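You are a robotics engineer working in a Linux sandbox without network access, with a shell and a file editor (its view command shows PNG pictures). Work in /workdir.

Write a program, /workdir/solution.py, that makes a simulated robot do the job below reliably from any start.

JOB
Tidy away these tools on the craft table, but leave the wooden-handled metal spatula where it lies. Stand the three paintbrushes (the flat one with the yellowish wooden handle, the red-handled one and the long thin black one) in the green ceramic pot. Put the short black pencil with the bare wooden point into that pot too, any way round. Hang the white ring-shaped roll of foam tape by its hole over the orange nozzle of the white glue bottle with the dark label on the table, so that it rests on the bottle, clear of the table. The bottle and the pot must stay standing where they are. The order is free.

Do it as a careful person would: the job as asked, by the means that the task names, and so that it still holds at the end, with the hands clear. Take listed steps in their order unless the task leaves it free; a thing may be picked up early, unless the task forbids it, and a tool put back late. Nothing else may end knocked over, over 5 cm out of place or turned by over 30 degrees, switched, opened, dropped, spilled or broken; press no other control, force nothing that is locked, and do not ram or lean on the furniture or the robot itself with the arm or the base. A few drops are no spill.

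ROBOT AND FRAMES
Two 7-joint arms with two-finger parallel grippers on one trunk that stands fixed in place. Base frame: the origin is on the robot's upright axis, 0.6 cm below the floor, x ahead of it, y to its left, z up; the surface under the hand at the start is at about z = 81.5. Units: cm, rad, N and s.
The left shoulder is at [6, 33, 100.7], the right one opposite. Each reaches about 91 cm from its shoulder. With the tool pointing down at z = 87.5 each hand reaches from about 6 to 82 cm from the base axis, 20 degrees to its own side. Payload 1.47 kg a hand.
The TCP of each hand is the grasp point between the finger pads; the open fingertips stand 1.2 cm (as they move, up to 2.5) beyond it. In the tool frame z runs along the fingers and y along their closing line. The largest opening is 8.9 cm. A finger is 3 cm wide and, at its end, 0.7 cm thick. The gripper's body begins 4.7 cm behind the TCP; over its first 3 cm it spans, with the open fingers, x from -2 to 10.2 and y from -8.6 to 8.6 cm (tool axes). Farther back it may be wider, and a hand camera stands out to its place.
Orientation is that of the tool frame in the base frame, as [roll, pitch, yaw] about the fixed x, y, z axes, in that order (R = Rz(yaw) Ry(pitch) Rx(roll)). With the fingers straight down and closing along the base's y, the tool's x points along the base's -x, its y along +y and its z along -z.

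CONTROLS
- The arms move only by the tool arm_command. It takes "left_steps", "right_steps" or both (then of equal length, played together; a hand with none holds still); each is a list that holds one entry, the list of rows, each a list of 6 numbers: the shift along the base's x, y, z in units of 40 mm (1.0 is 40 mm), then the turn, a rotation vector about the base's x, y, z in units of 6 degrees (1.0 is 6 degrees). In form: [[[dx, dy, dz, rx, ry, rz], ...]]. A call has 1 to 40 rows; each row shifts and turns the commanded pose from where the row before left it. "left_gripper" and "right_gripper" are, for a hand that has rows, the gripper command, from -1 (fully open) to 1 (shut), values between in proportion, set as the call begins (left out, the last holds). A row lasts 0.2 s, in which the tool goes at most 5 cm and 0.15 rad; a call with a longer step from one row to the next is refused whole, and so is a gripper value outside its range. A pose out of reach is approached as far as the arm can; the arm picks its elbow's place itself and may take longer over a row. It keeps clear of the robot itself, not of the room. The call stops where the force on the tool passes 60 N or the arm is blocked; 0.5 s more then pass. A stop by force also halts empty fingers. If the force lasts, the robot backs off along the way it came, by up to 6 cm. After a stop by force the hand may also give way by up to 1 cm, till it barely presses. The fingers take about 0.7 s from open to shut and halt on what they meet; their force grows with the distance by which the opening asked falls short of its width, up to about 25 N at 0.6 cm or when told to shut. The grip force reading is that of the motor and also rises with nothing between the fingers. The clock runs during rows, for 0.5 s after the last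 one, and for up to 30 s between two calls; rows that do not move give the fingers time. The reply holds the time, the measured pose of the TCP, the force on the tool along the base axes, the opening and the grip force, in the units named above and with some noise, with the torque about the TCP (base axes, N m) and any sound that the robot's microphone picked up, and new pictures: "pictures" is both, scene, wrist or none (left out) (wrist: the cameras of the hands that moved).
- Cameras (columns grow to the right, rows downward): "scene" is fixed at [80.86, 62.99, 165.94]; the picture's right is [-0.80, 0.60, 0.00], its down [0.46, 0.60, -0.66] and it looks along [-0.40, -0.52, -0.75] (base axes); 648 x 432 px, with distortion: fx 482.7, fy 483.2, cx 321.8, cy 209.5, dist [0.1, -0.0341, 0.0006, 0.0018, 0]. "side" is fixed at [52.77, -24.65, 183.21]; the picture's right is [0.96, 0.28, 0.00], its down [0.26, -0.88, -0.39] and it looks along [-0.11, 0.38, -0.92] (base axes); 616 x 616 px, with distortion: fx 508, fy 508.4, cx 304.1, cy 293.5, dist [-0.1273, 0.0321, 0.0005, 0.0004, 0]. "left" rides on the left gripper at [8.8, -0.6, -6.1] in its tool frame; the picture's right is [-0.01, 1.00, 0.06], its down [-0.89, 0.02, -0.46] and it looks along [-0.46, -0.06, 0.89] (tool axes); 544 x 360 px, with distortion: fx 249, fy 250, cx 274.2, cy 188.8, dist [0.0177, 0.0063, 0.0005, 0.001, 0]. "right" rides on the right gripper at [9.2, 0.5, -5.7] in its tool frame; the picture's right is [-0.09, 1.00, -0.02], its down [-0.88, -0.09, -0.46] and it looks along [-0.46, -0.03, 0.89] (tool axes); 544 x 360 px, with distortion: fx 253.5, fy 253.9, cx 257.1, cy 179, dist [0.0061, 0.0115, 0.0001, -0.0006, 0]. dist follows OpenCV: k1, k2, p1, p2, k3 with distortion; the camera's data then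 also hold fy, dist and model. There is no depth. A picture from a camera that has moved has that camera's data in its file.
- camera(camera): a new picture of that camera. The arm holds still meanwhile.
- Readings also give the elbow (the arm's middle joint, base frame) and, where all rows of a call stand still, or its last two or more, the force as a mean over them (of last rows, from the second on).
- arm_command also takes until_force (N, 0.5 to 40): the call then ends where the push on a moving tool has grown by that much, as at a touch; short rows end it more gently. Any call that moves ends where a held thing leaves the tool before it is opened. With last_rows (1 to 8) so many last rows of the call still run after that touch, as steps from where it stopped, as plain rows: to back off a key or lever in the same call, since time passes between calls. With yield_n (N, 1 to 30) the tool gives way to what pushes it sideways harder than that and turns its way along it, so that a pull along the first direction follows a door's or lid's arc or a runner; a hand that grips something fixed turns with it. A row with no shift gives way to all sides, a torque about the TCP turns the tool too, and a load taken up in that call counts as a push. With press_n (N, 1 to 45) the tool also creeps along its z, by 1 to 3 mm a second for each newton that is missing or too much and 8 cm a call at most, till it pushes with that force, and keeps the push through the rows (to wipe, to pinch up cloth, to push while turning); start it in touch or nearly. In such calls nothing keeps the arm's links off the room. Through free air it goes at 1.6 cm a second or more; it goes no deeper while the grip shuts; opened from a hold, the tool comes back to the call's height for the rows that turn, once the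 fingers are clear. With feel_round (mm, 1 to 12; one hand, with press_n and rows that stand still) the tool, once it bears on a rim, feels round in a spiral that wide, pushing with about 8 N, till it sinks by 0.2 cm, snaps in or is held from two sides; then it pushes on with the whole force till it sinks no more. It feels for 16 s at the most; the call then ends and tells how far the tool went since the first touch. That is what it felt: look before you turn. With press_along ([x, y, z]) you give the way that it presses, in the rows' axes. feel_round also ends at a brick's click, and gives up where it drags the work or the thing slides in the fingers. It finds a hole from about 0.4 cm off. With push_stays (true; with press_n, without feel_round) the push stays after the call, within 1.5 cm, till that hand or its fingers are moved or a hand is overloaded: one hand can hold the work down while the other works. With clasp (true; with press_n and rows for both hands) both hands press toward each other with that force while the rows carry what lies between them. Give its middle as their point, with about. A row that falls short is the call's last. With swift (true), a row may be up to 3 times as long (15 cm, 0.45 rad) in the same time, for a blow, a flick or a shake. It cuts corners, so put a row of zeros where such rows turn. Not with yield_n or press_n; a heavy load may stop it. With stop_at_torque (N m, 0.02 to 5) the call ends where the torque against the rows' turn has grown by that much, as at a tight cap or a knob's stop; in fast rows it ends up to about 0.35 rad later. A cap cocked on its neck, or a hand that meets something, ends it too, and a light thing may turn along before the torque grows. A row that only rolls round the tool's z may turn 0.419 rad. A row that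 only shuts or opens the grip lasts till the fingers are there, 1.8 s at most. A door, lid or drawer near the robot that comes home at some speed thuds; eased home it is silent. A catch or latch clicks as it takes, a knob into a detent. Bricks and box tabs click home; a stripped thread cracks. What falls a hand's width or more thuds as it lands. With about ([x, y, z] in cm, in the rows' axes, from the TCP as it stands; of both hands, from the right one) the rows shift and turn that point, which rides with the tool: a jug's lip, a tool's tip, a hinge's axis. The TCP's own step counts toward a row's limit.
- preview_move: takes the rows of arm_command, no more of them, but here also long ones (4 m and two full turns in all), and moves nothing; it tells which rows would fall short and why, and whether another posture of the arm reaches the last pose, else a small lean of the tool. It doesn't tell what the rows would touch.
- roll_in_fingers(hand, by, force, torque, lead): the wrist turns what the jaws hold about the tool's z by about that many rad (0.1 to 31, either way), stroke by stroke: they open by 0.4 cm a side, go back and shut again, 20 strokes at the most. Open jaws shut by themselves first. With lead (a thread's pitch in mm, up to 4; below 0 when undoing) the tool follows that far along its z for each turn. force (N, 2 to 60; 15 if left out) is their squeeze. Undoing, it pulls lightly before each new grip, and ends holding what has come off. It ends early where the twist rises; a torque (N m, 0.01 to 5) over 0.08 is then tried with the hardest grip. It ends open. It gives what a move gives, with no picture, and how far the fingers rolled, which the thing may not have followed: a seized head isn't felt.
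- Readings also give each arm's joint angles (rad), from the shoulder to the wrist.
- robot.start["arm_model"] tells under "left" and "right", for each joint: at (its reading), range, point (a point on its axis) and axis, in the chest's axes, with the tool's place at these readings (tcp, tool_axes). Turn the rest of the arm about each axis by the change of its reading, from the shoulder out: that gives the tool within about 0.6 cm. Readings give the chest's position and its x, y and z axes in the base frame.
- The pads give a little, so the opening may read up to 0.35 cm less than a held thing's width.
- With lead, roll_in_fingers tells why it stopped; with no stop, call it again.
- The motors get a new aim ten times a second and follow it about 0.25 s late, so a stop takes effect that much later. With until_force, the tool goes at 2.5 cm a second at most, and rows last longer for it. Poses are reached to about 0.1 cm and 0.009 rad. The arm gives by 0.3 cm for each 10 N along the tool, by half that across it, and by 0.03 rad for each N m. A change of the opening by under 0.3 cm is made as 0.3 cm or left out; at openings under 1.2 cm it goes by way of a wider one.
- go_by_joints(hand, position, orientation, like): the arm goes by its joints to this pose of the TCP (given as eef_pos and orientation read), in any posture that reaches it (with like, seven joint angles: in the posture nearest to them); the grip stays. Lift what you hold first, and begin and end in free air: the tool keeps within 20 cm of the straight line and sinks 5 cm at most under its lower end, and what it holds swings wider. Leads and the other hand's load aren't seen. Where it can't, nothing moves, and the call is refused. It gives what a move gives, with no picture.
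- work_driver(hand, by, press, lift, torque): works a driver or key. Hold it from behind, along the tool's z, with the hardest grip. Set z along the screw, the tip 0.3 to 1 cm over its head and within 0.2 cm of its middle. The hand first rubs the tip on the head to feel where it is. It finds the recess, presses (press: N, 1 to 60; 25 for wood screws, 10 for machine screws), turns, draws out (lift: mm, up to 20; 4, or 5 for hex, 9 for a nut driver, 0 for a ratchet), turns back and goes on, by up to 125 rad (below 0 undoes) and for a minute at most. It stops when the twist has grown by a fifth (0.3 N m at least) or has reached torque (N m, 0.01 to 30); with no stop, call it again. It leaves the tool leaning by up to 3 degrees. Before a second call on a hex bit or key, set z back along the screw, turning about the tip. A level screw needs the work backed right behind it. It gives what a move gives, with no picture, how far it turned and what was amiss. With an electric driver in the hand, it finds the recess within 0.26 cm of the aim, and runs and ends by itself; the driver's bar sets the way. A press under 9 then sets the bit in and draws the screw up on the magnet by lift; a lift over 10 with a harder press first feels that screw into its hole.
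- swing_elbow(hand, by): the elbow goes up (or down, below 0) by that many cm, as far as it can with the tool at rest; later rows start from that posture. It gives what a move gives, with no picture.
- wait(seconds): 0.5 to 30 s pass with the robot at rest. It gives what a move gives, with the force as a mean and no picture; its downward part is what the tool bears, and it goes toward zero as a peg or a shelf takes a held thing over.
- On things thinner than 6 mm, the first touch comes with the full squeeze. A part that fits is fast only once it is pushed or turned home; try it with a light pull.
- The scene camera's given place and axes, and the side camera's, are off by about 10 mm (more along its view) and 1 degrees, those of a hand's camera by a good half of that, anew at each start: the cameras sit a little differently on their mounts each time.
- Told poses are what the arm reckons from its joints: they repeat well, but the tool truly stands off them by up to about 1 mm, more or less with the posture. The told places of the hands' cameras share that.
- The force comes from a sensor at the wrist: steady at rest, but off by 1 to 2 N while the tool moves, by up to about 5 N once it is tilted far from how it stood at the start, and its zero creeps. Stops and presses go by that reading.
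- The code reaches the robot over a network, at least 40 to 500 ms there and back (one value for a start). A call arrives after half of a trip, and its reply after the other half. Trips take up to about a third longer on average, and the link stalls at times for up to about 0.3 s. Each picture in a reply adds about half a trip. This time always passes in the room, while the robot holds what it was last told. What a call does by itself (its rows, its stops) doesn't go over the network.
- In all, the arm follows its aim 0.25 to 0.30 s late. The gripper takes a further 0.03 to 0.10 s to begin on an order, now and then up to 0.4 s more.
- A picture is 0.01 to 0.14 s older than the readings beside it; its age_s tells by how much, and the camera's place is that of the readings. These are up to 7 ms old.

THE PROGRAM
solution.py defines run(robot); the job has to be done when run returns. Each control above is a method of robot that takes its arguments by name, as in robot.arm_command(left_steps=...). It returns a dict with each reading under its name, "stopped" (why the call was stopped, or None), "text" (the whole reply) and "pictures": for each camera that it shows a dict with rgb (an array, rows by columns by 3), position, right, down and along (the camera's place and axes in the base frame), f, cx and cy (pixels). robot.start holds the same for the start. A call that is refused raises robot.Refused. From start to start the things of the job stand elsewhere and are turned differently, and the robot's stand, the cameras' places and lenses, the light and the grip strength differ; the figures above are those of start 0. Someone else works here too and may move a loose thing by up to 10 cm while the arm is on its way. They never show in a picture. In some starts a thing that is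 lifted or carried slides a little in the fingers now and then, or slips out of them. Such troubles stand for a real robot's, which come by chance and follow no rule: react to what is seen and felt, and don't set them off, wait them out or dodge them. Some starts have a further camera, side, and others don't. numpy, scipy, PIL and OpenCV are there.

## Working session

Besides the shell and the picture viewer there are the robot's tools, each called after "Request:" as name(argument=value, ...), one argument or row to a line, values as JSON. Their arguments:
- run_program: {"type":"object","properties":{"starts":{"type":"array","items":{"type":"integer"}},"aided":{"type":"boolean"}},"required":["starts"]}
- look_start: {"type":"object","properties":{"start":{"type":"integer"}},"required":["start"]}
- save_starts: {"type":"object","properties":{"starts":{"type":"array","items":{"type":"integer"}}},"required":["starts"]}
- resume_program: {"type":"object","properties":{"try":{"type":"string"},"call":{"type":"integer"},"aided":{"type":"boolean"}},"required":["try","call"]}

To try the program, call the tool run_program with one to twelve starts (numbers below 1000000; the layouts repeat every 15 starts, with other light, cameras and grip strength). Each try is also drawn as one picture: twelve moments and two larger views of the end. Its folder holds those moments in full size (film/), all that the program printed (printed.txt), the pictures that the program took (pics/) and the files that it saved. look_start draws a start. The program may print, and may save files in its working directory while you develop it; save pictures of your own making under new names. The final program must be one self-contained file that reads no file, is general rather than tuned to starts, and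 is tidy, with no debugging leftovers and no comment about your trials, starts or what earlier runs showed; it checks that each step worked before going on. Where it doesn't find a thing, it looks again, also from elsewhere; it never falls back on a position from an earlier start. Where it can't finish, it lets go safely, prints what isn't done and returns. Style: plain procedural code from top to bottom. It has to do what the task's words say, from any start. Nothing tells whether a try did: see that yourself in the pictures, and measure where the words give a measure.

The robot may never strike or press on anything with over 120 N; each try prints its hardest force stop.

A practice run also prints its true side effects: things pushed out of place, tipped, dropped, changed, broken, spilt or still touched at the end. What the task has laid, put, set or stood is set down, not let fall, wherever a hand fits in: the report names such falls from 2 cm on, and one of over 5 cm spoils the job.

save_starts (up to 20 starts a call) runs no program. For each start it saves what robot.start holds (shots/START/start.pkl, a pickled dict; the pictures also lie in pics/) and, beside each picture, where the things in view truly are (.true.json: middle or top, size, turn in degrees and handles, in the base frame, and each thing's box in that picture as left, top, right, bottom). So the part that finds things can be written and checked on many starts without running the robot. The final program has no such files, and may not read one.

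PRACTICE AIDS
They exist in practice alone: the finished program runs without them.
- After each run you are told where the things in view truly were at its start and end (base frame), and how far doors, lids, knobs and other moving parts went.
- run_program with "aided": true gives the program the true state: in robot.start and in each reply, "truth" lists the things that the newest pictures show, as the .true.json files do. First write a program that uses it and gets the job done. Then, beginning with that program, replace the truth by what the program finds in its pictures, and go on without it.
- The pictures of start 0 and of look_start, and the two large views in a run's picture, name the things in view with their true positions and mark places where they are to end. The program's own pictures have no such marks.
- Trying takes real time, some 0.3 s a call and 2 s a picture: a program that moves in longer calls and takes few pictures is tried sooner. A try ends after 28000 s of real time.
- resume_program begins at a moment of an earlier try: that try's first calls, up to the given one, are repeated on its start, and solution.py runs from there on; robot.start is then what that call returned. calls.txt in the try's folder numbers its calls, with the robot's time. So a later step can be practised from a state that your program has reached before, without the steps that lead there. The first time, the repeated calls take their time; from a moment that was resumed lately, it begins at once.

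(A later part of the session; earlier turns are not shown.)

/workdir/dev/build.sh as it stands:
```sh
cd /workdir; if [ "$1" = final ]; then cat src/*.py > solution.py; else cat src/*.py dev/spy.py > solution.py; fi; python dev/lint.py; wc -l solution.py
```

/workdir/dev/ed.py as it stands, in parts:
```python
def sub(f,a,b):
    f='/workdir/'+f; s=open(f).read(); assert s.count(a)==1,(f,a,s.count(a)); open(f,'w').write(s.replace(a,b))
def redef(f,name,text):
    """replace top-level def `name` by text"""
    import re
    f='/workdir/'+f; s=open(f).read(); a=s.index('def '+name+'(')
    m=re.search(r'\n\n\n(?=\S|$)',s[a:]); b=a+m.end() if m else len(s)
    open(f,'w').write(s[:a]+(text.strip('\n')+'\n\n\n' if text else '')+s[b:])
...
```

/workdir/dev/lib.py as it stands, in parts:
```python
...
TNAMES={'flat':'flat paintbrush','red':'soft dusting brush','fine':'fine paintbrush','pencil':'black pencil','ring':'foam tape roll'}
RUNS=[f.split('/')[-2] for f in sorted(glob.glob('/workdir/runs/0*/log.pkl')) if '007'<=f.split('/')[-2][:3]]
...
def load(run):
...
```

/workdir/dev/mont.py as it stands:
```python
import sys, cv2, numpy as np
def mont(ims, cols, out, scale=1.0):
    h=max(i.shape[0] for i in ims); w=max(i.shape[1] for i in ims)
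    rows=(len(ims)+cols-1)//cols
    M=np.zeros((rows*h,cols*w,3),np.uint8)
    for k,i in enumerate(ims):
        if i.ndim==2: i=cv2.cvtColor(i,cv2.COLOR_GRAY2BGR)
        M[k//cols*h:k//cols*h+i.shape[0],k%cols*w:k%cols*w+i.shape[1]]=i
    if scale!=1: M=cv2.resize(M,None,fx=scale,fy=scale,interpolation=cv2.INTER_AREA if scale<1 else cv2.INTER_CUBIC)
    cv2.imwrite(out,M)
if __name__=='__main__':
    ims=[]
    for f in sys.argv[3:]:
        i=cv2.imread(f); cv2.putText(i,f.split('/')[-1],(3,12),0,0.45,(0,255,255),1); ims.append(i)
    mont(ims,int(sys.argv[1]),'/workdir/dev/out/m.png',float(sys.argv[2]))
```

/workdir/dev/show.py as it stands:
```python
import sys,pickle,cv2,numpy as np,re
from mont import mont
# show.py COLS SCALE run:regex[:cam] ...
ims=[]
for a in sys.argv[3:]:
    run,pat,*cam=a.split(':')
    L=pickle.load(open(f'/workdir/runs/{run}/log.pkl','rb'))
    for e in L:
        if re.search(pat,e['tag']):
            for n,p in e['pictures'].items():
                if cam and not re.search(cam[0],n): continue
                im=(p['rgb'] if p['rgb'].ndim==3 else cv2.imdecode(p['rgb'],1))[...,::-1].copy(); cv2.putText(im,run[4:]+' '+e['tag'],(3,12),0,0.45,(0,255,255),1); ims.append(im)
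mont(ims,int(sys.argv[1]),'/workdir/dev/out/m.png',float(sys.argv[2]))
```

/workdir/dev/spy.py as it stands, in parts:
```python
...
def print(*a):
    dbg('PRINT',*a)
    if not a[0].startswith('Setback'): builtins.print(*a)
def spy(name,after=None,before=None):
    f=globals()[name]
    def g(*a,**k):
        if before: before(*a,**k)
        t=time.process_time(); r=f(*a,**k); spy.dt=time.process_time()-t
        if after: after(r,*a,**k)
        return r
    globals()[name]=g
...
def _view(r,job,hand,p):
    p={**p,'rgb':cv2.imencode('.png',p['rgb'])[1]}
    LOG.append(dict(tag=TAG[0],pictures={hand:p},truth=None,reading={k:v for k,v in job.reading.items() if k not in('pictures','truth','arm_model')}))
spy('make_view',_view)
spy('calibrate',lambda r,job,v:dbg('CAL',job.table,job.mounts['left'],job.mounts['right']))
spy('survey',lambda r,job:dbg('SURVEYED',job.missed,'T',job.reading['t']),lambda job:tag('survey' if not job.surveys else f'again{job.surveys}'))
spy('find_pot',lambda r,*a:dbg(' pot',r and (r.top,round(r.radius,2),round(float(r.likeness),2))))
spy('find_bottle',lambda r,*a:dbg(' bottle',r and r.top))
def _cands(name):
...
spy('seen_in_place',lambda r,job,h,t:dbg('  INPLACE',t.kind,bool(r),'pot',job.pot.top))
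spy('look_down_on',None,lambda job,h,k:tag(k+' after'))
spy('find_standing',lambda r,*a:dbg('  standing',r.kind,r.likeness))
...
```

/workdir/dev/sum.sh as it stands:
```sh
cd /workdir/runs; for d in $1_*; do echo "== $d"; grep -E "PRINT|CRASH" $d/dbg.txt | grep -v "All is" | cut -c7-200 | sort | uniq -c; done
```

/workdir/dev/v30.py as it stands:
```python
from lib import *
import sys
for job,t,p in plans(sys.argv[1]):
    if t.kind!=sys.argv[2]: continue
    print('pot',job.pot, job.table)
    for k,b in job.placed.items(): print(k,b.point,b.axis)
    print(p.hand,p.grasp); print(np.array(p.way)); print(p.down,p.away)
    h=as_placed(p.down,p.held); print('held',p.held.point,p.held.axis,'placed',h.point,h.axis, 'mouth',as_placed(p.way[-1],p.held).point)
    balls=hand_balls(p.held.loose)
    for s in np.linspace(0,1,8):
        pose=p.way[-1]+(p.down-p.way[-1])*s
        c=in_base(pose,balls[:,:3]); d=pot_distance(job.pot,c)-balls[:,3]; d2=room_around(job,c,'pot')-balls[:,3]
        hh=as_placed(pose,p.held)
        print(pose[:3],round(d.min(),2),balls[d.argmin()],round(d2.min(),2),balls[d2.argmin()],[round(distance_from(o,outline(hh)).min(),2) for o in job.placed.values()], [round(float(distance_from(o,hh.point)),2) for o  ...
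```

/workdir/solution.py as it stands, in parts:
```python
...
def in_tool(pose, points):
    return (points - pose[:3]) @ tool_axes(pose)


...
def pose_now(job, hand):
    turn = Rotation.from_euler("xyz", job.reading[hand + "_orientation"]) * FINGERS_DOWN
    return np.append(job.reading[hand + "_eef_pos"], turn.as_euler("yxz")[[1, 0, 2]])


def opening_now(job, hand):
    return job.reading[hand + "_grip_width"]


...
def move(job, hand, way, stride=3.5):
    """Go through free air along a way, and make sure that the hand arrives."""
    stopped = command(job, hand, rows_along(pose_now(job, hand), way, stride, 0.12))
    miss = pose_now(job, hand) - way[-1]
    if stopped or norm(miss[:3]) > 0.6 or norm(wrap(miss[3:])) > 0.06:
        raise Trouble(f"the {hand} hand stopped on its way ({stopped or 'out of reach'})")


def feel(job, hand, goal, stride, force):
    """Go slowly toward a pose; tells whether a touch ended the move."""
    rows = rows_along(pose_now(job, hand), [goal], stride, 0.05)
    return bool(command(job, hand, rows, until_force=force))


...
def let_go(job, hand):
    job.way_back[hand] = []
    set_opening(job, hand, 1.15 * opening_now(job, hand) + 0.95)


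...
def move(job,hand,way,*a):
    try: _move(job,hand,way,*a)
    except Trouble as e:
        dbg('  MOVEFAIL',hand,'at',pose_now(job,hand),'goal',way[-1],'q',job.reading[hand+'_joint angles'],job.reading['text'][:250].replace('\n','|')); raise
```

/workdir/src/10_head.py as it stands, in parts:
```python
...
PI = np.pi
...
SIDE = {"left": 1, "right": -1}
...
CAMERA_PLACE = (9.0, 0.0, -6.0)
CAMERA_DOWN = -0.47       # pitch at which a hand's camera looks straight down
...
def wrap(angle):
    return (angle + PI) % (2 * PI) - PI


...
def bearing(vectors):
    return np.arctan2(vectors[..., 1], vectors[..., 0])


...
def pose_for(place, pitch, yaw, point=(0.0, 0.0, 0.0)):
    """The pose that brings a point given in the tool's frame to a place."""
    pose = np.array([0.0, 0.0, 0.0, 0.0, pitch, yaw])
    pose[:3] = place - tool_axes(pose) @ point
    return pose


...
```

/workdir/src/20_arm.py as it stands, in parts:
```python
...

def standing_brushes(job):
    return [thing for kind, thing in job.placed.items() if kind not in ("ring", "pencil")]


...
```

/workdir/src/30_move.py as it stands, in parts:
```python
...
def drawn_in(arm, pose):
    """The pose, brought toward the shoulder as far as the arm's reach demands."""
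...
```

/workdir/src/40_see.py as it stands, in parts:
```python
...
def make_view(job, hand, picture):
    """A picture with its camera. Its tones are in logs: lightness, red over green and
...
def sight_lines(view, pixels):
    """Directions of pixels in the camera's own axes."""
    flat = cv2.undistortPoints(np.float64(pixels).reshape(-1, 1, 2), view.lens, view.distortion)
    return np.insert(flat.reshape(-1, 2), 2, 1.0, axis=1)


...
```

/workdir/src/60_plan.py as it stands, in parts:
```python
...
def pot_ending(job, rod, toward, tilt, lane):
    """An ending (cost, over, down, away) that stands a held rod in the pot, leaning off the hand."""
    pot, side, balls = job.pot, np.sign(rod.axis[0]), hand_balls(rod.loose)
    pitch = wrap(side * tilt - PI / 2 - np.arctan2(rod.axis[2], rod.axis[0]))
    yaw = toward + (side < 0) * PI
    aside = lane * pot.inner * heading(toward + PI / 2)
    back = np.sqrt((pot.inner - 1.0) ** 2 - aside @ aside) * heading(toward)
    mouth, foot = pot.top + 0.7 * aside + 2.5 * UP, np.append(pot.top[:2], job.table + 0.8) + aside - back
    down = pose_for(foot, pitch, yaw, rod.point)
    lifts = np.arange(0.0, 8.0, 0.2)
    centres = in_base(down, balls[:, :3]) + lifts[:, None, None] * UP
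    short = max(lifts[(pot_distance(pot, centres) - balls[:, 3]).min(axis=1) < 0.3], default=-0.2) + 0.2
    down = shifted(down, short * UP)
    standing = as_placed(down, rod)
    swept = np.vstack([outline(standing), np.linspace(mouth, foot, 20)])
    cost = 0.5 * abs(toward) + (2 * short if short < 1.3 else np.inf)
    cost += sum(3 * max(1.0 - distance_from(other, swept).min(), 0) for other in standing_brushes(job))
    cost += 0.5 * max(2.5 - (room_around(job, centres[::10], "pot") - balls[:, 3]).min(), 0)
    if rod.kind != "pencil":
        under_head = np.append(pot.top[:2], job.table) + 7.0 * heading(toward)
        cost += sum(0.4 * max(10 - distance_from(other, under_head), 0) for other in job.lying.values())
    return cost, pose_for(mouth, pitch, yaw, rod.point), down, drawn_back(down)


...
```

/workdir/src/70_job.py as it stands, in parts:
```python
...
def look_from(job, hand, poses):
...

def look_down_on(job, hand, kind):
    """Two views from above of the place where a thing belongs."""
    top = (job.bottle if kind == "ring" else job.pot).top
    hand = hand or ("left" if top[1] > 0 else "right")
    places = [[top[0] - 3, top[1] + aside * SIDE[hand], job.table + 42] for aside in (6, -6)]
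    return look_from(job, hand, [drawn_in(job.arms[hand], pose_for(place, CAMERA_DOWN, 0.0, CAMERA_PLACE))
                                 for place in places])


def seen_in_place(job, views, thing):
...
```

```bash
cd /workdir/dev && cat ed.py && python3 - <<'E'
from ed import *
redef(J,'look_down_on','''def look_down_on(job, hand, kind):
    """Three views from above of the place where a thing belongs."""
    top = (job.bottle if kind == "ring" else job.pot).top
    hand = hand or ("left" if top[1] > 0 else "right")
    places = [[top[0] + ahead, top[1] + aside * SIDE[hand], job.table + 42]
              for ahead, aside in ((0, 6), (0, -6), (-9, 0))]
    return look_from(job, hand, [drawn_in(job.arms[hand], pose_for(place, CAMERA_DOWN, 0.0, CAMERA_PLACE))
                                 for place in places])
''')
s=open('spy.py').read()
s=s.replace("truth=None,reading={k:v for k,v in job.reading","truth=TRUTH[0],reading={k:v for k,v in job.reading")
s=s.replace("spy('make_view',_view)","""spy('make_view',_view)
TRUTH=[None]
def look(job,hand):
    r=job.robot.camera(camera=hand); TRUTH[0]=r.get('truth')
    return make_view(job,hand,r['pictures'][hand])""")
open('spy.py','w').write(s)
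sub(A,'''def standing_brushes(job):
    return [thing for kind, thing in job.placed.items() if kind not in ("ring", "pencil")]
''','''def standing_rods(job):
    return [thing for kind, thing in job.placed.items() if kind != "ring"]


def standing_brushes(job):
    return [rod for rod in standing_rods(job) if rod.kind != "pencil"]
''')
sub(P,"swept).min(), 0) for other in standing_brushes(job))","swept).min(), 0) for other in standing_rods(job))")
E
cd .. && sh dev/build.sh
```

```text
def sub(f,a,b):
    f='/workdir/'+f; s=open(f).read(); assert s.count(a)==1,(f,a,s.count(a)); open(f,'w').write(s.replace(a,b))
def redef(f,name,text):
    """replace top-level def `name` by text"""
    import re
    f='/workdir/'+f; s=open(f).read(); a=s.index('def '+name+'(')
    m=re.search(r'\n\n\n(?=\S|$)',s[a:]); b=a+m.end() if m else len(s)
    open(f,'w').write(s[:a]+(text.strip('\n')+'\n\n\n' if text else '')+s[b:])
H,A,M,S,F,P,J=['src/'+n for n in ('10_head.py','20_arm.py','30_move.py','40_see.py','50_find.py','60_plan.py','70_job.py')]
1440 solution.py
```

Request:
run_program(
  starts=[148,152,153,154,155,156,157,158],
  aided=true,
)

```text
start 148: the program ran to its end; ended at 564 s after 278 calls; force stops 0; side effects: none; picture: runs/023_start148/film.png
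truly, at the start (base frame, cm): paste spatula middle [77.4, 4.2, 74.6], turned -150.0 degrees; flat paintbrush middle [66.2, -22.8, 74.3], turned -76.0 degrees; brush pot middle [38.5, -4.0, 78.4], turned 168.0 degrees; soft dusting brush middle [51.0, -21.5, 74.4], turned -39.0 degrees; fine paintbrush middle [75.3, 9.6, 74.2], turned 20.0 degrees; black pencil middle [47.1, -2.4, 74.2], turned -19.0 degrees; foam tape roll middle [49.8, 16.0, 74.3], turned 31.0 degrees; glue bottle middle [54.7, 34.9, 82.1], turned 180.0 degrees; clear wrapper middle [69.4, 11.8, 74.4], its own corners [[66.6, 13.4, 73.9], [66.6, 10.6, 73.9], [72.2, 11.8, 73.9], [72.6, 12.3, 74.2]], 69% lying open
truly, at the end (base frame, cm): paste spatula middle [77.4, 4.2, 74.6], turned -150.0 degrees; flat paintbrush middle [39.3, -6.0, 82.5], turned -34.0 degrees; brush pot middle [38.5, -3.7, 78.4], turned 168.0 degrees; soft dusting brush middle [39.5, -4.9, 81.5], turned -31.0 degrees; fine paintbrush middle [40.4, -4.0, 82.2], turned -56.0 degrees; black pencil middle [38.6, -3.8, 77.7], turned -87.0 degrees; foam tape roll middle [54.8, 35.0, 84.4], turned 60.0 degrees; glue bottle middle [54.7, 34.9, 82.1], turned 180.0 degrees
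All is put away.

start 152: the program ran to its end; ended at 494 s after 242 calls; force stops 0; side effects: none; picture: runs/023_start152/film.png
truly, at the start (base frame, cm): paste spatula middle [76.6, 2.5, 72.4], turned -152.0 degrees; flat paintbrush middle [37.6, -29.7, 72.1], turned 83.0 degrees; brush pot middle [55.5, -29.1, 76.1], turned -24.0 degrees; soft dusting brush middle [62.4, -21.5, 72.2], turned 84.0 degrees; fine paintbrush middle [74.7, 8.0, 72.0], turned 18.0 degrees; black pencil middle [42.9, -13.5, 72.0], turned 96.0 degrees; foam tape roll middle [58.6, 7.2, 72.1], turned -153.0 degrees; glue bottle middle [63.5, 18.6, 79.2], turned -162.0 degrees
truly, at the end (base frame, cm): paste spatula middle [76.6, 2.5, 72.4], turned -152.0 degrees; flat paintbrush middle [55.8, -27.0, 79.9], turned 62.0 degrees; brush pot middle [55.5, -29.1, 76.1], turned -24.0 degrees; soft dusting brush middle [56.5, -27.9, 79.2], turned 58.0 degrees; fine paintbrush middle [54.8, -26.9, 79.7], turned 68.0 degrees; black pencil middle [55.9, -28.5, 75.5], turned 140.0 degrees; foam tape roll middle [63.6, 18.6, 81.4], turned -143.0 degrees; glue bottle middle [63.5, 18.6, 79.2], turned -162.0 degrees
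All is put away.

start 153: the program ran to its end; ended at 566 s after 282 calls; force stops 0; side effects: none; picture: runs/023_start153/film.png
truly, at the start (base frame, cm): paste spatula middle [76.5, -2.3, 85.9], turned -153.0 degrees; flat paintbrush middle [42.4, -34.7, 85.6], turned 77.0 degrees; brush pot middle [47.1, -7.2, 90.3], turned 143.0 degrees; soft dusting brush middle [60.1, -31.0, 85.7], turned -80.0 degrees; fine paintbrush middle [74.5, 4.0, 85.5], turned 16.0 degrees; black pencil middle [33.6, 1.2, 85.5], turned 4.0 degrees; foam tape roll middle [36.4, 11.4, 85.6], turned 0.0 degrees; glue bottle middle [49.2, 11.7, 94.1], turned -35.0 degrees; clear wrapper middle [68.1, 7.2, 85.7], its own corners [[64.6, 8.2, 85.2], [64.9, 5.6, 85.2], [71.6, 7.2, 85.2], [71.5, 8.5, 85.2]], 70% lying open
truly, at the end (base frame, cm): paste spatula middle [76.5, -2.3, 85.9], turned -153.0 degrees; flat paintbrush middle [47.8, -5.0, 94.7], turned 78.0 degrees; brush pot middle [47.1, -7.2, 90.3], turned 143.0 degrees; soft dusting brush middle [46.5, -5.4, 93.9], turned 82.0 degrees; fine paintbrush middle [48.7, -5.5, 94.2], turned 74.0 degrees; black pencil middle [47.0, -6.2, 89.6], turned -179.0 degrees; foam tape roll middle [49.2, 11.6, 96.6], turned -17.0 degrees; glue bottle middle [49.2, 11.7, 94.1], turned -35.0 degrees
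All is put away.

start 154: the program ran to its end; ended at 739 s after 360 calls; force stops 0; side effects: none; picture: runs/023_start154/film.png
truly, at the start (base frame, cm): paste spatula middle [72.7, -0.8, 75.7], turned -152.0 degrees; flat paintbrush middle [59.2, -30.4, 75.4], turned -82.0 degrees; brush pot middle [55.5, -4.8, 79.6], turned -22.0 degrees; soft dusting brush middle [37.4, -19.1, 75.5], turned -22.0 degrees; fine paintbrush middle [70.7, 4.9, 75.3], turned 18.0 degrees; black pencil middle [36.7, 8.8, 75.3], turned -172.0 degrees; foam tape roll middle [37.5, -2.8, 75.4], turned -179.0 degrees; glue bottle middle [46.3, 13.0, 83.0], turned 4.0 degrees; small sorting dish middle [62.7, -16.7, 76.2], turned -82.0 degrees
truly, at the end (base frame, cm): paste spatula middle [72.6, -0.7, 75.8], turned -151.0 degrees; flat paintbrush middle [53.1, -3.2, 83.7], turned 103.0 degrees; brush pot middle [53.3, -5.0, 79.6], turned -24.0 degrees; soft dusting brush middle [55.0, -6.0, 83.1], turned 17.0 degrees; fine paintbrush middle [54.3, -3.1, 83.1], turned 32.0 degrees; black pencil middle [53.2, -4.6, 78.9], turned 176.0 degrees; foam tape roll middle [46.4, 13.1, 85.3], turned -170.0 degrees; glue bottle middle [46.3, 13.0, 83.0], turned 4.0 degrees
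All is put away.

start 155: the program ran to its end; ended at 433 s after 240 calls; force stops 0; side effects: none; picture: runs/023_start155/film.png
truly, at the start (base frame, cm): paste spatula middle [84.6, 5.2, 80.7], turned -149.0 degrees; flat paintbrush middle [57.9, -19.6, 80.4], turned -109.0 degrees; brush pot middle [57.0, -5.0, 84.9], turned 170.0 degrees; soft dusting brush middle [71.9, -23.9, 80.5], turned -67.0 degrees; fine paintbrush middle [82.4, 11.1, 80.3], turned 20.0 degrees; black pencil middle [41.9, -18.4, 80.3], turned 106.0 degrees; foam tape roll middle [50.4, 3.1, 80.4], turned 92.0 degrees; glue bottle middle [53.7, 14.0, 88.3], turned -162.0 degrees
truly, at the end (base frame, cm): paste spatula middle [84.6, 5.2, 80.7], turned -149.0 degrees; flat paintbrush middle [59.3, -5.4, 89.1], turned 2.0 degrees; brush pot middle [57.0, -5.0, 84.9], turned 170.0 degrees; soft dusting brush middle [58.7, -4.1, 88.4], turned -1.0 degrees; fine paintbrush middle [59.0, -6.3, 88.8], turned 5.0 degrees; black pencil middle [56.9, -4.9, 84.1], turned 175.0 degrees; foam tape roll middle [53.6, 14.1, 90.7], turned 99.0 degrees; glue bottle middle [53.7, 14.0, 88.3], turned -162.0 degrees
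All is put away.

start 156: the program ran to its end; ended at 479 s after 242 calls; force stops 0; side effects: none; picture: runs/023_start156/film.png
truly, at the start (base frame, cm): paste spatula middle [73.2, 10.5, 74.1], turned -146.0 degrees; flat paintbrush middle [62.6, -20.0, 73.8], turned -96.0 degrees; brush pot middle [48.0, -15.3, 77.9], turned 118.0 degrees; soft dusting brush middle [35.6, -16.3, 73.9], turned 60.0 degrees; fine paintbrush middle [70.8, 15.8, 73.7], turned 23.0 degrees; black pencil middle [52.3, 7.0, 73.7], turned 72.0 degrees; foam tape roll middle [40.1, 7.2, 73.8], turned 90.0 degrees; glue bottle middle [48.7, 20.7, 81.2], turned -167.0 degrees; clear wrapper middle [64.9, 17.7, 74.0], its own corners [[61.8, 18.5, 73.4], [62.5, 15.7, 73.8], [67.6, 18.5, 73.4], [67.2, 19.3, 75.1]], 73% lying open
truly, at the end (base frame, cm): paste spatula middle [73.2, 10.5, 74.1], turned -146.0 degrees; flat paintbrush middle [50.3, -15.2, 81.9], turned -27.0 degrees; brush pot middle [48.0, -15.3, 77.9], turned 118.0 degrees; soft dusting brush middle [49.3, -16.2, 81.0], turned -22.0 degrees; fine paintbrush middle [49.1, -17.2, 81.4], turned -25.0 degrees; black pencil middle [48.1, -15.1, 77.2], turned 147.0 degrees; foam tape roll middle [48.7, 20.7, 83.4], turned 90.0 degrees; glue bottle middle [48.7, 20.7, 81.2], turned -167.0 degrees
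All is put away.

start 157: the program ran to its end; ended at 397 s after 221 calls; force stops 0; side effects: none; picture: runs/023_start157/film.png
truly, at the start (base frame, cm): paste spatula middle [76.1, 9.2, 74.8], turned -147.0 degrees; flat paintbrush middle [64.1, -20.0, 74.5], turned -87.0 degrees; brush pot middle [57.0, -1.9, 78.6], turned -90.0 degrees; soft dusting brush middle [48.4, -11.8, 74.6], turned 82.0 degrees; fine paintbrush middle [73.8, 14.6, 74.4], turned 23.0 degrees; black pencil middle [41.4, -13.4, 74.4], turned 62.0 degrees; foam tape roll middle [48.1, 7.8, 74.5], turned 164.0 degrees; glue bottle middle [49.5, 15.4, 82.1], turned 19.0 degrees; clear wrapper middle [67.7, 16.5, 74.6], its own corners [[64.5, 16.9, 74.1], [65.2, 14.6, 74.1], [70.9, 16.8, 74.1], [70.4, 18.2, 74.1]], 73% lying open; small sorting dish middle [68.7, -6.8, 75.3], turned -74.0 degrees
truly, at the end (base frame, cm): paste spatula middle [76.1, 9.2, 74.8], turned -147.0 degrees; flat paintbrush middle [58.6, -0.2, 82.7], turned 19.0 degrees; brush pot middle [57.0, -1.8, 78.6], turned -90.0 degrees; soft dusting brush middle [58.5, -1.5, 81.7], turned 13.0 degrees; fine paintbrush middle [58.9, -2.4, 82.1], turned 9.0 degrees; black pencil middle [57.9, -1.5, 78.1], turned 104.0 degrees; foam tape roll middle [49.6, 15.3, 84.4], turned 163.0 degrees; glue bottle middle [49.5, 15.4, 82.1], turned 19.0 degrees
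All is put away.

start 158: the program ran to its end; ended at 496 s after 221 calls; force stops 0; side effects: none; picture: runs/023_start158/film.png
truly, at the start (base frame, cm): paste spatula middle [77.7, 8.6, 82.5], turned -146.0 degrees; flat paintbrush middle [65.1, -23.9, 82.3], turned -79.0 degrees; brush pot middle [53.9, -0.8, 86.8], turned 55.0 degrees; soft dusting brush middle [37.3, -27.2, 82.4], turned 54.0 degrees; fine paintbrush middle [75.0, 14.5, 82.1], turned 24.0 degrees; black pencil middle [48.4, -19.8, 82.2], turned -36.0 degrees; foam tape roll middle [40.3, 4.5, 82.3], turned 74.0 degrees; glue bottle middle [59.6, 23.0, 90.6], turned -143.0 degrees
truly, at the end (base frame, cm): paste spatula middle [77.7, 8.6, 82.5], turned -146.0 degrees; flat paintbrush middle [56.3, -0.8, 91.0], turned 20.0 degrees; brush pot middle [53.9, -0.8, 86.8], turned 55.0 degrees; soft dusting brush middle [55.1, -0.1, 90.4], turned 14.0 degrees; fine paintbrush middle [55.7, 0.7, 90.6], turned 10.0 degrees; black pencil middle [54.4, -1.4, 86.1], turned -132.0 degrees; foam tape roll middle [59.8, 23.1, 93.1], turned 85.0 degrees; glue bottle middle [59.7, 23.0, 90.6], turned -143.0 degrees
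All is put away.
```

```bash
cd /workdir && sh dev/sum.sh 023; sed -n '/PLAN pencil/,$p' runs/023_start154/dbg.txt | grep -vE "grip|hold|feel .* down|change" | cut -c1-170
```

```text
== 023_start148
      1 Setback with the red brush: it seems to have moved.
== 023_start152
== 023_start153
== 023_start154
      1 Setback with the foam tape: it seems to have moved.
      2 Setback with the foam tape: it slipped out of the fingers.
      1 Setback with the red brush: it did not stay in its place.
== 023_start155
== 023_start156
== 023_start157
== 023_start158
PLAN pencil ('right', 'table', array([37.83,  8.89, 77.65,  0.  ,  0.25, -3.02]), 1.1, 2.4, 1.8) cpu 2.29 T 198.4
  hover pencil hover pencil ('pencil', array([32.37,  8.13, 75.31]), 8, 1.08, 0.0) [0.83] 0.12
  feel pencil over True [0.05 0.07 0.42] [0.5 0.4 0.5]
PLAN pencil ('left', 'pot', array([ 42.73, -12.62,  77.38,   0.  ,   0.  ,  -0.79]), 0.0, 3.2, 1.8) cpu 1.14 T 241.2
  hover pencil hover pencil ('pencil', array([37.02, -6.85, 75.31]), -45, 1.12, 0.0) [0.87] 0.07
  feel pencil over False [ 0.02  0.05 -0.  ] [ 0.6 -0.3  0.4]
  standing pencil 0.36
  INPLACE pencil True pot [55.42 -4.84 84.14]
PLAN fine ('left', 'pot', array([71.71,  5.19, 77.65,  0.  , -0.25,  0.32]), 0.7, 2.7, 1.7) cpu 1.09 T 293.4
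  hover fine hover fine ('fine', array([62.45,  2.17, 75.26]), 18, 1.05, 0.0) [0.8] 0.04
  feel fine over False [ 0.13  0.01 -0.12] [ 0.3 -0.2  0.5]
  standing fine 0.31
  INPLACE fine False pot [55.47 -4.81 84.14]
 found fine after fine None [0.43] 
PLAN red ('left', 'pot', array([ 40.53, -20.41,  77.38,   0.  ,   0.  ,  -0.39]), 0.0, 2.5, 2.2) cpu 2.55 T 344.7
  hover red hover red ('red', array([ 29.79, -15.98,  75.51]), -22, 0.9, 0.0) [0.65] 0.07
  feel red over True [ 0.28 -0.17  1.23] [-0.1 -0.4  0.5]
  standing red 0.14
  standing fine 0.34
  INPLACE red False pot [53.2  -4.97 84.14]
 found red after red ('red', array([73.97,  4.55, 75.51]), -154, 0.75, 0.0) [0.75] 
PRINT Setback with the red brush: it did not stay in its place.
 pot (array([53.27, -4.93, 84.12]), 3.55, 0.77)
 bottle [46.31 13.03 91.17]
 found again1 red ('red', array([73.85,  4.46, 75.51]), -154, 0.84, 0.0) [0.84] 
 found again1 flat ('flat', array([ 57.93, -20.92,  75.41]), -82, 0.62, 0.0) [0.62] 
 found again1 fine None [0.25] 
 found again1 pencil None [0.62] 
 found again1 ring None [0.26] 
SURVEYED [] T 458.8
PLAN red ('left', 'table', array([67.96,  1.59, 77.38,  0.  ,  0.  ,  0.45]), 0.8, 2.7, 2.2) cpu 4.07 T 473.2
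  hover red hover red ('red', array([73.85,  4.51, 75.51]), -154, 0.91, 0.0) [0.66] 0.05
  feel red over True [0.09 0.03 0.42] [-0.1 -0.3  0.7]
PLAN flat ('right', 'pot', array([ 59.46, -32.16,  77.65,   0.  ,   0.25,  -1.44]), 0.8, 3.7, 2.0) cpu 6.73 T 520.8
  hover flat hover flat ('flat', array([ 58.02, -21.48,  75.41]), -82, 1.08, 0.0) [0.83] 0.57
  feel flat over True [0.19 0.24 0.23] [0.5 0.2 0.3]
  standing flat 0.62
  standing fine 0.55
  INPLACE flat True pot [53.16 -5.04 84.12]
PLAN red ('left', 'pot', array([60.1 , 20.87, 77.65,  0.  ,  0.25, -1.57]), 0.5, 8.6, 2.2) cpu 20.66 T 582.6
  hover red hover red ('red', array([60.32, 32.2 , 75.51]), -90, 0.77, 0.0) [0.52] 0.23
  feel red over False [-0.11 -0.07  0.19] [0.4 0.1 0.5]
  standing red 0.47
  standing fine 0.44
  standing flat 0.55
  INPLACE red True pot [53.16 -5.07 84.12]
 pot (array([53.36, -4.96, 84.14]), 3.66, 0.47)
 bottle [46.32 13.09 91.22]
 found again2 red None [0.24] 
 found again2 flat None [0.17] 
 found again2 fine None [0.19] 
 found again2 pencil None [0.43] 
 found again2 ring None [0.45] 
SURVEYED [] T 720.1
PRINT All is put away.
```

```bash
cd /workdir/dev && cat > v31.py <<'E'
from lib import *
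import sys
for run in [r for r in RUNS if r.startswith(sys.argv[1])]:
    L=pickle.load(open(f'/workdir/runs/{run}/log.pkl','rb')); TR={}; print('==',run); p0=None
    for e in L:
        TR={**TR,**{t['name']:t for t in e['truth'] or []}}
        if 'state' in e:
            job,t,p=pickle.loads(e['state'])
            if not p or p.target!='pot': continue
            pc=np.array(TR['brush pot']['centre']); p0=pc if p0 is None else p0
            s=f'{t.kind:6s} pot{(pc-p0)[:2]}'
            for r in standing_rods(job):
                T=TR[TNAMES[r.kind]]; c=r.point+r.axis*r.length/2
                y=wrap(bearing(r.axis)-np.radians(T['yaw'])-PI*(r.kind=='pencil'))
                s+=f' | {r.kind} d{(c-T["centre"]).round(1)} a{np.degrees(y):.0f}'
            print(s)
print(TR['black pencil'])
E
python3 v31.py 023
```

```text
== 023_start148
pencil pot[0. 0.]
red    pot[0. 0.] | pencil d[-0.2  0.2  0.1] a0
red    pot[0. 0.] | pencil d[-0.2  0.2  0.1] a0
red    pot[0. 0.] | pencil d[-0.2  0.2  0.1] a0
flat   pot[0. 0.] | pencil d[-0.5  0.3 -0. ] a5 | red d[-0.3  0.1 -0.1] a-1
fine   pot[0. 0.] | pencil d[-0.5  0.3 -0. ] a5 | red d[-0.3  0.  -0.1] a-1 | flat d[-0.3 -0.  -0.1] a1
== 023_start152
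pencil pot[0. 0.]
red    pot[0. 0.] | pencil d[ 0.1 -0.3  0.2] a1
flat   pot[0. 0.] | pencil d[-0.4 -1.   0.2] a-2 | red d[-0.1 -0.1 -0. ] a-0
fine   pot[0. 0.] | pencil d[-0.4 -1.   0.2] a-3 | red d[-0.  0. -0.] a-0 | flat d[-0. -0.  0.] a0
== 023_start153
pencil pot[0. 0.]
flat   pot[0. 0.] | pencil d[ 0.5 -0.1  0.2] a0
red    pot[0. 0.] | pencil d[ 0.5 -0.6  0.2] a4 | flat d[0.1 0.1 0. ] a1
fine   pot[0. 0.] | pencil d[ 0.5 -0.9  0.1] a-1 | flat d[ 0.  -0.1 -0.2] a1 | red d[-0.  -0.2 -0.1] a-2
== 023_start154
pencil pot[0. 0.]
fine   pot[0. 0.] | pencil d[0.2 0.2 0. ] a-2
red    pot[0. 0.] | pencil d[0.2 0.2 0. ] a-2 | fine d[ 0.9 -0.4  0.5] a-1
flat   pot[-2.2 -0.2] | pencil d[2.4 0.3 0. ] a1 | fine d[0.1 0.2 0.1] a-1
red    pot[-2.2 -0.2] | pencil d[ 2.5 -0.   0. ] a-0 | fine d[ 0.2 -0.1 -0. ] a1 | flat d[-0.  -0.1 -0.1] a2
== 023_start155
pencil pot[0. 0.]
flat   pot[0. 0.] | pencil d[ 0.   0.  -0.1] a1
red    pot[0. 0.] | pencil d[ 1.  -0.2  0.6] a3 | flat d[-0.1  0.2 -0.2] a0
fine   pot[0. 0.] | pencil d[ 1.  -0.1  0.6] a1 | flat d[ 0.   0.2 -0.1] a-1 | red d[-0.3  0.1 -0.3] a-0
== 023_start156
pencil pot[0. 0.]
red    pot[0. 0.] | pencil d[ 0.3 -0.2  0.1] a1
flat   pot[0. 0.] | pencil d[ 0.2 -0.4  0.1] a-2 | red d[-0.2  0.1 -0.2] a-2
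fine   pot[0. 0.] | pencil d[ 0.3 -0.2  0.1] a-2 | red d[-0.2  0.  -0.1] a1 | flat d[-0.1 -0.   0. ] a2
== 023_start157
pencil pot[0. 0.]
red    pot[0. 0.] | pencil d[-0.  -0.7  0.5] a-4
flat   pot[0. 0.] | pencil d[-0.4 -0.8  0.4] a-9 | red d[-0.2 -0.2  0. ] a1
fine   pot[0.  0.1] | pencil d[-0.5 -0.8  0.4] a-10 | red d[-0.2 -0.1 -0.1] a3 | flat d[-0.3 -0.2 -0.2] a-2
== 023_start158
pencil pot[0. 0.]
flat   pot[0. 0.] | pencil d[0.4 0.2 1.4] a2
fine   pot[0. 0.] | pencil d[0.1 0.5 1.4] a11 | flat d[ 0.1 -0.1 -0.2] a1
red    pot[0. 0.] | pencil d[0.1 0.5 1.4] a11 | flat d[ 0.1 -0.1 -0.2] a2 | fine d[ 0.9 -1.3 -0. ] a-15
{'name': 'black pencil', 'centre': [54.4, -1.4, 86.1], 'size': [9.5, 0.7, 0.7], 'yaw': -132.0, 'tilt': 54, 'foot_top_z': [82.1, 90.0]}
```

```bash
cd /workdir/dev && python3 v30.py 023_start154 red | head -22 | sed 's/np.float64//g'; awk '$2>340 && $2<400' ../runs/023_start154/calls.txt | tr '\n' ';'; python3 show.py 3 0.9 "023_start154:(fine|red) after"
```

```text
pot namespace(top=array([55.47, -4.81, 84.14]), radius=(3.5404991840686204), inner=(3.0802342901396997), likeness=(0.9211384602507673)) 74.95641279429643
ring [46.32 13.04 85.58] [0. 0. 1.]
pencil [52.84 -4.66 75.56] [0.64 0.01 0.77]
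fine [53.86 -6.03 76.04] [0.5  0.13 0.86]
left [ 40.53 -20.41  77.38   0.     0.    -0.39]
[[ 40.53 -20.41  86.38   0.     0.    -0.39]
 [ 40.26 -19.99 100.38   0.     0.    -0.39]
 [ 47.93 -11.96 102.38   0.    -0.7   -0.2 ]
 [ 55.6   -3.94 104.38   0.    -1.4   -0.  ]
 [ 55.6   -3.94  98.47   0.    -1.4   -0.  ]]
[53.92 -3.57 87.59  0.   -1.4  -0.  ] [48.01 -3.57 89.6   0.   -1.4  -0.  ]
held [-11.68   0.     1.88] [ 1. -0. -0.] placed [53.79 -3.57 75.76] [ 0.17 -0.    0.99] mouth [55.47 -3.94 86.64]
[55.6  -3.94 98.47] 11.22 [-4.   0.  -9.7  2.5] 6.72 [-1.1  -1.45  2.05  0.5 ] [(15.67), (5.23), (3.83)] [15.61, 4.94, 3.7]
[55.36 -3.89 96.91] 10.01 [-4.   0.  -9.7  2.5] 5.81 [-1.1  -1.45  2.05  0.5 ] [(15.45), (4.17), (3.32)] [15.43, 3.95, 3.2]
[55.12 -3.84 95.36] 8.9 [-4.   0.  -9.7  2.5] 5.15 [-1.1   1.45  2.05  0.5 ] [(15.37), (3.37), (2.86)] [15.37, 3.17, 2.75]
[54.88 -3.78 93.8 ] 7.74 [-1.1  -1.45  2.05  0.5 ] 4.54 [-1.1   1.45  2.05  0.5 ] [(15.34), (2.6), (2.46)] [15.45, 2.41, 2.37]
[54.64 -3.73 92.25] 6.19 [-1.1  -1.45  2.05  0.5 ] 3.93 [-1.1   1.45  2.05  0.5 ] [(15.31), (1.86), (2.16)] [15.65, 1.68, 2.1]
[54.4  -3.68 90.7 ] 4.64 [-1.1  -1.45  2.05  0.5 ] 3.33 [-1.1   1.45  2.05  0.5 ] [(15.27), (1.2), (1.99)] [15.98, 1.05, 1.96]
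[54.16 -3.63 89.14] 3.09 [-1.1  -1.45  2.05  0.5 ] 2.73 [-1.1   1.45  2.05  0.5 ] [(15.23), (0.75), (1.98)] [16.43, 0.7, 1.99]
[53.92 -3.57 87.59] 1.55 [-1.1  -1.45  2.05  0.5 ] 2.14 [-1.1   1.45  2.05  0.5 ] [(15.2), (0.75), (2.02)] [16.99, 0.89, 2.18]
pot namespace(top=array([53.27, -4.93, 84.12]), radius=(3.5549286509898663), inner=(3.0927879263611837), likeness=(0.7667360771496066)) 74.95641279429643
ring [46.32 13.04 85.58] [0. 0. 1.]
177 340.3 s go_by_joints;178 340.6 s camera;179 342.4 s arm_command;180 342.7 s camera;181 344.7 s arm_command;182 345.0 s camera;183 350.9 s go_by_joints;184 353.3 s arm_command;185 353.6 s camera;186 356.4 s arm_command;187 356.6 s camera;188 358.8 s preview_move;189 360.1 s arm_command;190 362.9 s arm_command;191 365.6 s arm_command;192 365.9 s camera;193 368.8 s arm_command;194 370.4 s arm_command;195 372.2 s arm_command;196 374.5 s arm_command;197 376.8 s arm_command;198 378.0 s arm_command;199 385.0 s arm_command;200 387.2 s arm_command;201 388.8 s arm_command;202 391.1 s arm_command;203 392.6 s go_by_joints;204 392.9 s camera;205 394.8 s arm_command;206 395.1 s camera;207 396.9 s arm_command;208 397.2 s camera;
```

View /workdir/dev/out/m.png

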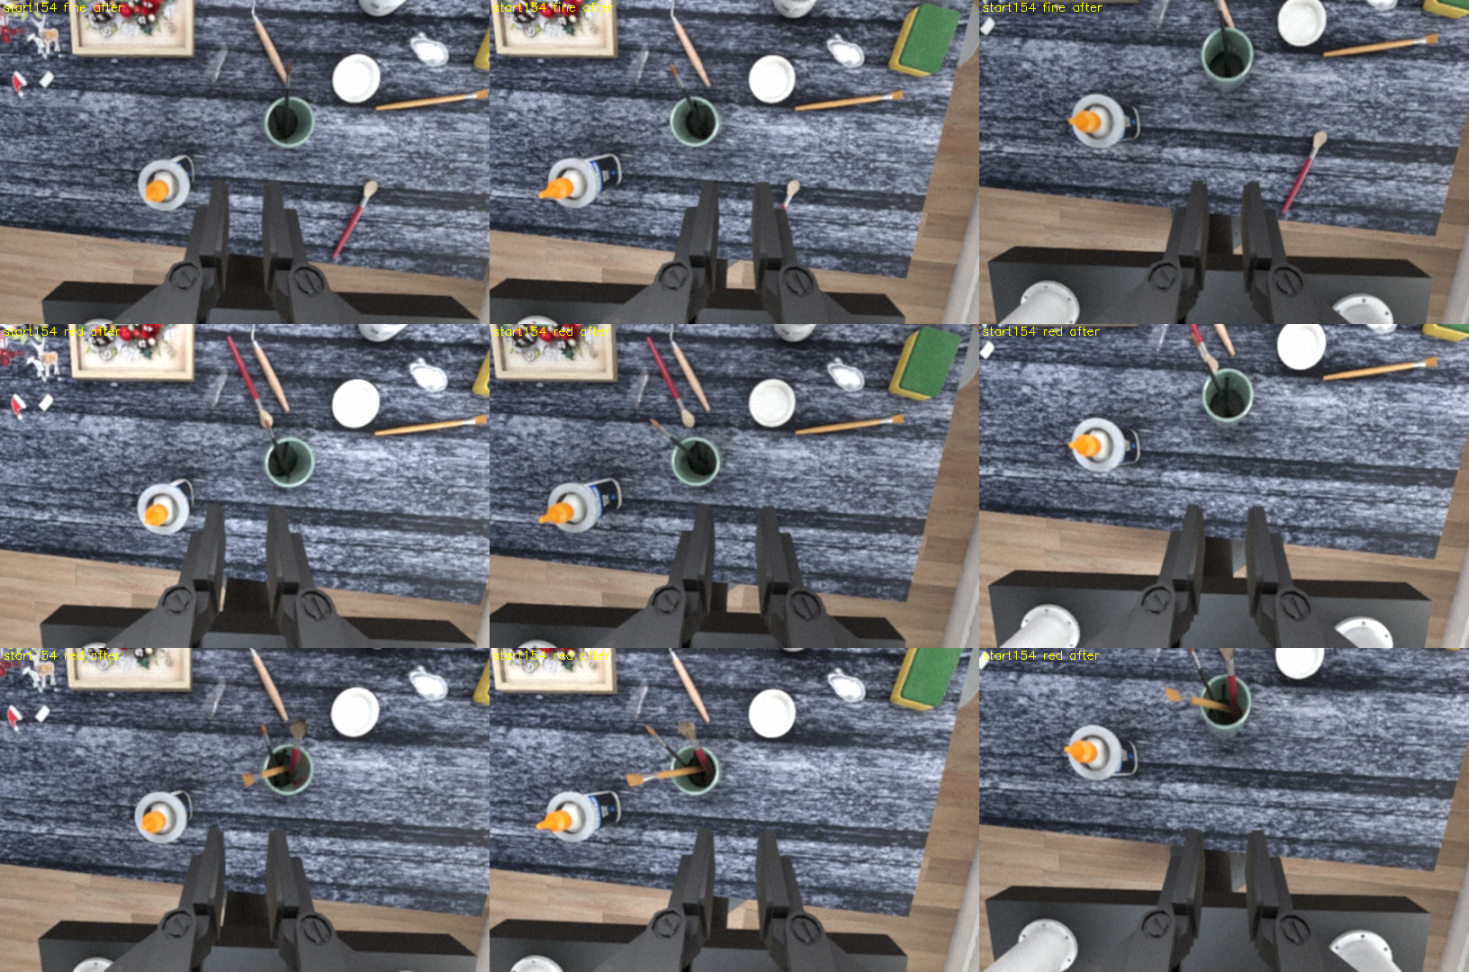

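```bash
cd /workdir && cat src/*.py > solution.py && cat >> solution.py <<'E'

def run(robot):
    np.set_printoptions(precision=2,suppress=True)
    job=Record(robot=robot,reading=robot.start,way_back={})
    H='left'
    def show():
        r=robot.camera(camera=H); r2=robot.camera(camera='scene')
        T={t['name']:t for t in (r2.get('truth') or [])+(r.get('truth') or [])}
        print(pose_now(job,H)[:3], opening_now(job,H), job.reading[H+'_wrist_force'],[(n[:5],T[n]['centre'],T[n].get('tilt')) for n in ('brush pot','soft dusting brush') if n in T])
    show()
    a=pose_now(job,H); b=np.array([53.92,-3.57,87.59,0,-1.4,0])
    for s in (0.25,0.4,0.55,0.7,1):
        feel(job,H,a+(b-a)*s,0.35,3.0); show()
    let_go(job,H); show()
E
```

```text
(no output)
```

Request:
resume_program(
  try="023_start154",
  call=198,
  aided=true,
)

```text
start 154: the program ran to its end; ended at 397 s after 20 calls; force stops 0; side effects: the hand isn't clear of brush; picture: runs/024_start154/film.png
truly, at the start (base frame, cm): paste spatula middle [72.7, -0.8, 75.7], turned -152.0 degrees; flat paintbrush middle [59.2, -30.4, 75.4], turned -82.0 degrees; brush pot middle [55.5, -4.8, 79.6], turned -22.0 degrees; soft dusting brush middle [37.4, -19.1, 75.5], turned -22.0 degrees; fine paintbrush middle [70.7, 4.9, 75.3], turned 18.0 degrees; black pencil middle [36.7, 8.8, 75.3], turned -172.0 degrees; foam tape roll middle [37.5, -2.8, 75.4], turned -179.0 degrees; glue bottle middle [46.3, 13.0, 83.0], turned 4.0 degrees; small sorting dish middle [62.7, -16.7, 76.2], turned -82.0 degrees
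truly, at the end (base frame, cm): paste spatula middle [72.7, -0.9, 75.7], turned -151.0 degrees; flat paintbrush middle [59.2, -30.4, 75.4], turned -82.0 degrees; brush pot middle [52.9, -3.9, 79.6], turned -32.0 degrees; soft dusting brush middle [67.2, 0.3, 75.5], turned -163.0 degrees; fine paintbrush middle [54.4, -2.8, 83.0], turned 27.0 degrees; black pencil middle [52.8, -3.8, 78.9], turned 172.0 degrees; foam tape roll middle [46.4, 13.1, 85.3], turned -170.0 degrees; glue bottle middle [46.3, 13.0, 83.0], turned 4.0 degrees; clear wrapper middle [65.6, 6.3, 75.7], its own corners [[64.0, 8.9, 75.6], [62.6, 6.5, 75.1], [67.5, 5.8, 76.0], [68.6, 5.0, 76.3]], 62% lying open; small sorting dish middle [62.7, -16.7, 76.2], turned -82.0 degrees; snow paint jar lid middle [76.3, -20.0, 81.0], turned -135.0 degrees; snow paint jar middle [76.3, -20.0, 77.9], turned -135.0 degrees; craft glue tube middle [86.2, -4.3, 75.9], turned 92.0 degrees; holly leaf middle [87.2, 1.9, 75.2], turned -95.0 degrees; small pine cone middle [88.1, -1.5, 75.9], turned -95.0 degrees; Christmas frame middle [77.7, 21.0, 76.4], turned -91.0 degrees
[55.6  -3.94 98.45] 1.02 [0.1, -0.2, 0.5] [('brush', [55.6, -4.8, 79.6], 0), ('soft ', [58.0, -3.9, 94.7], 106)]
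[55.17 -3.89 95.7 ] 1.02 [0.2, -0.2, 0.4] [('brush', [55.6, -4.8, 79.6], 0), ('soft ', [57.6, -3.9, 92.0], 106)]
[54.97 -3.73 94.17] 1.02 [0.6, -0.2, 0.4] [('brush', [55.5, -4.8, 79.6], 0), ('soft ', [57.4, -3.7, 90.4], 106)]
[54.63 -3.74 92.43] 1.02 [0.5, -0.1, 0.5] [('brush', [54.7, -5.0, 79.6], 0), ('soft ', [57.1, -3.7, 88.7], 106)]
[54.43 -3.76 90.8 ] 1.02 [0.6, 0.0, 0.5] [('brush', [54.1, -5.2, 79.6], 0), ('soft ', [56.9, -3.7, 87.1], 106)]
[54.2  -3.54 88.86] 1.02 [0.3, 0.0, 0.1] [('brush', [52.7, -4.1, 79.6], 0), ('soft ', [56.6, -3.5, 85.2], 107)]
[54.2  -3.56 88.91] 2.11 [0.2, 0.0, 0.4] [('brush', [52.9, -3.9, 79.6], 0), ('soft ', [67.2, 0.2, 75.5], 22)]
```

```bash
cd /workdir && cat src/*.py > solution.py && cat >> solution.py <<'E'

def run(robot):
    np.set_printoptions(precision=2,suppress=True)
    job=Record(robot=robot,reading=robot.start,way_back={})
    H='left'
    def show():
        r=robot.camera(camera=H)
        T={t['name']:t for t in (r.get('truth') or [])}
        t=T.get('soft dusting brush')
        print(pose_now(job,H), opening_now(job,H), t and (in_tool(pose_now(job,H),np.array(t['centre'])),t['tilt'],t['yaw']))
    show()
    for p in np.array([[ 40.53,-20.41,86.38,0,0,-0.39],[40.26,-19.99,100.38,0,0,-0.39],[47.93,-11.96,102.38,0,-0.7,-0.2],[55.6,-3.94,104.38,0,-1.4,0],[55.6,-3.94,98.47,0,-1.4,0]]):
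        move(job,H,[p],3.0); show()
E
```

```text
(no output)
```

Request:
resume_program(
  try="023_start154",
  call=193,
  aided=true,
)

```text
start 154: the program crashed; ended at 375 s after 6 calls; force stops 0; side effects: none; picture: runs/025_start154/film.png
truly, at the start (base frame, cm): paste spatula middle [72.7, -0.8, 75.7], turned -152.0 degrees; flat paintbrush middle [59.2, -30.4, 75.4], turned -82.0 degrees; brush pot middle [55.5, -4.8, 79.6], turned -22.0 degrees; soft dusting brush middle [37.4, -19.1, 75.5], turned -22.0 degrees; fine paintbrush middle [70.7, 4.9, 75.3], turned 18.0 degrees; black pencil middle [36.7, 8.8, 75.3], turned -172.0 degrees; foam tape roll middle [37.5, -2.8, 75.4], turned -179.0 degrees; glue bottle middle [46.3, 13.0, 83.0], turned 4.0 degrees; small sorting dish middle [62.7, -16.7, 76.2], turned -82.0 degrees
truly, at the end (base frame, cm): paste spatula middle [72.7, -0.8, 75.7], turned -152.0 degrees; flat paintbrush middle [59.2, -30.4, 75.4], turned -82.0 degrees; brush pot middle [55.5, -4.8, 79.6], turned -22.0 degrees; soft dusting brush middle [47.6, -16.6, 75.5], turned -26.0 degrees; fine paintbrush middle [57.3, -4.5, 83.0], turned 15.0 degrees; black pencil middle [55.4, -4.8, 78.9], turned -177.0 degrees; foam tape roll middle [46.4, 13.1, 85.3], turned -170.0 degrees; glue bottle middle [46.3, 13.0, 83.0], turned 4.0 degrees; small sorting dish middle [62.7, -16.7, 76.2], turned -82.0 degrees; snow paint jar lid middle [76.3, -20.0, 81.0], turned -135.0 degrees; clear wrapper middle [65.6, 6.3, 75.7], its own corners [[64.0, 8.9, 75.6], [62.6, 6.5, 75.1], [67.5, 5.8, 76.0], [68.6, 5.0, 76.3]], 62% lying open; snow paint jar middle [76.3, -20.0, 77.9], turned -135.0 degrees; sponge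 middle [68.6, -40.8, 76.6]
[ 40.59 -20.38  77.5   -0.01  -0.01  -0.39] 1.02 (array([-3.45,  0.02,  1.98]), 0, -22.0)
[ 40.47 -20.42  86.49   0.01  -0.    -0.39] 1.09 (array([-3.12, -0.01,  3.28]), 30, -23.0)
[ 40.22 -19.9  100.24   0.     0.01  -0.38] 1.09 (array([-3.14, -0.02,  3.16]), 29, -22.0)
Traceback (most recent call last):
  File "solution.py", line 1390, in run
    move(job,H,[p],3.0); show()
    ~~~~^^^^^^^^^^^^^^^
  File "solution.py", line 395, in move
    stopped = command(job, hand, rows_along(pose_now(job, hand), way, stride, 0.12))
  File "solution.py", line 389, in command
    raise Trouble("it slipped out of the fingers")
<run_path>.Trouble: it slipped out of the fingers
```

```bash
cd /workdir && sh dev/build.sh; ls runs/025_start154/pics runs/024_start154/pics runs/022_start148/pics | grep -v json | tr '\n' ' '; cat dev/mont.py | tail -5
```

```text
1440 solution.py
runs/022_start148/pics: 210_right.png 211_scene.png 213_right.png 214_scene.png 216_right.png 217_scene.png 219_right.png 220_scene.png 222_right.png 223_scene.png 225_right.png 226_scene.png 228_right.png 229_scene.png 231_right.png 232_scene.png  runs/024_start154/pics: 236_left.png 237_scene.png 239_left.png 240_scene.png 242_left.png 243_scene.png 245_left.png 246_scene.png 248_left.png 249_scene.png 251_left.png 252_scene.png 254_left.png 255_scene.png  runs/025_start154/pics: 230_left.png 233_left.png 235_left.png if __name__=='__main__':
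    ims=[]
    for f in sys.argv[3:]:
        i=cv2.imread(f); cv2.putText(i,f.split('/')[-1],(3,12),0,0.45,(0,255,255),1); ims.append(i)
    mont(ims,int(sys.argv[1]),'/workdir/dev/out/m.png',float(sys.argv[2]))
```

```bash
cd /workdir && python3 dev/mont.py 3 0.95 runs/025_start154/pics/*.png runs/024_start154/pics/236_left.png runs/024_start154/pics/242_left.png runs/024_start154/pics/237_scene.png runs/022_start148/pics/210_right.png runs/022_start148/pics/219_right.png runs/022_start148/pics/211_scene.png
```

```text
(no output)
```

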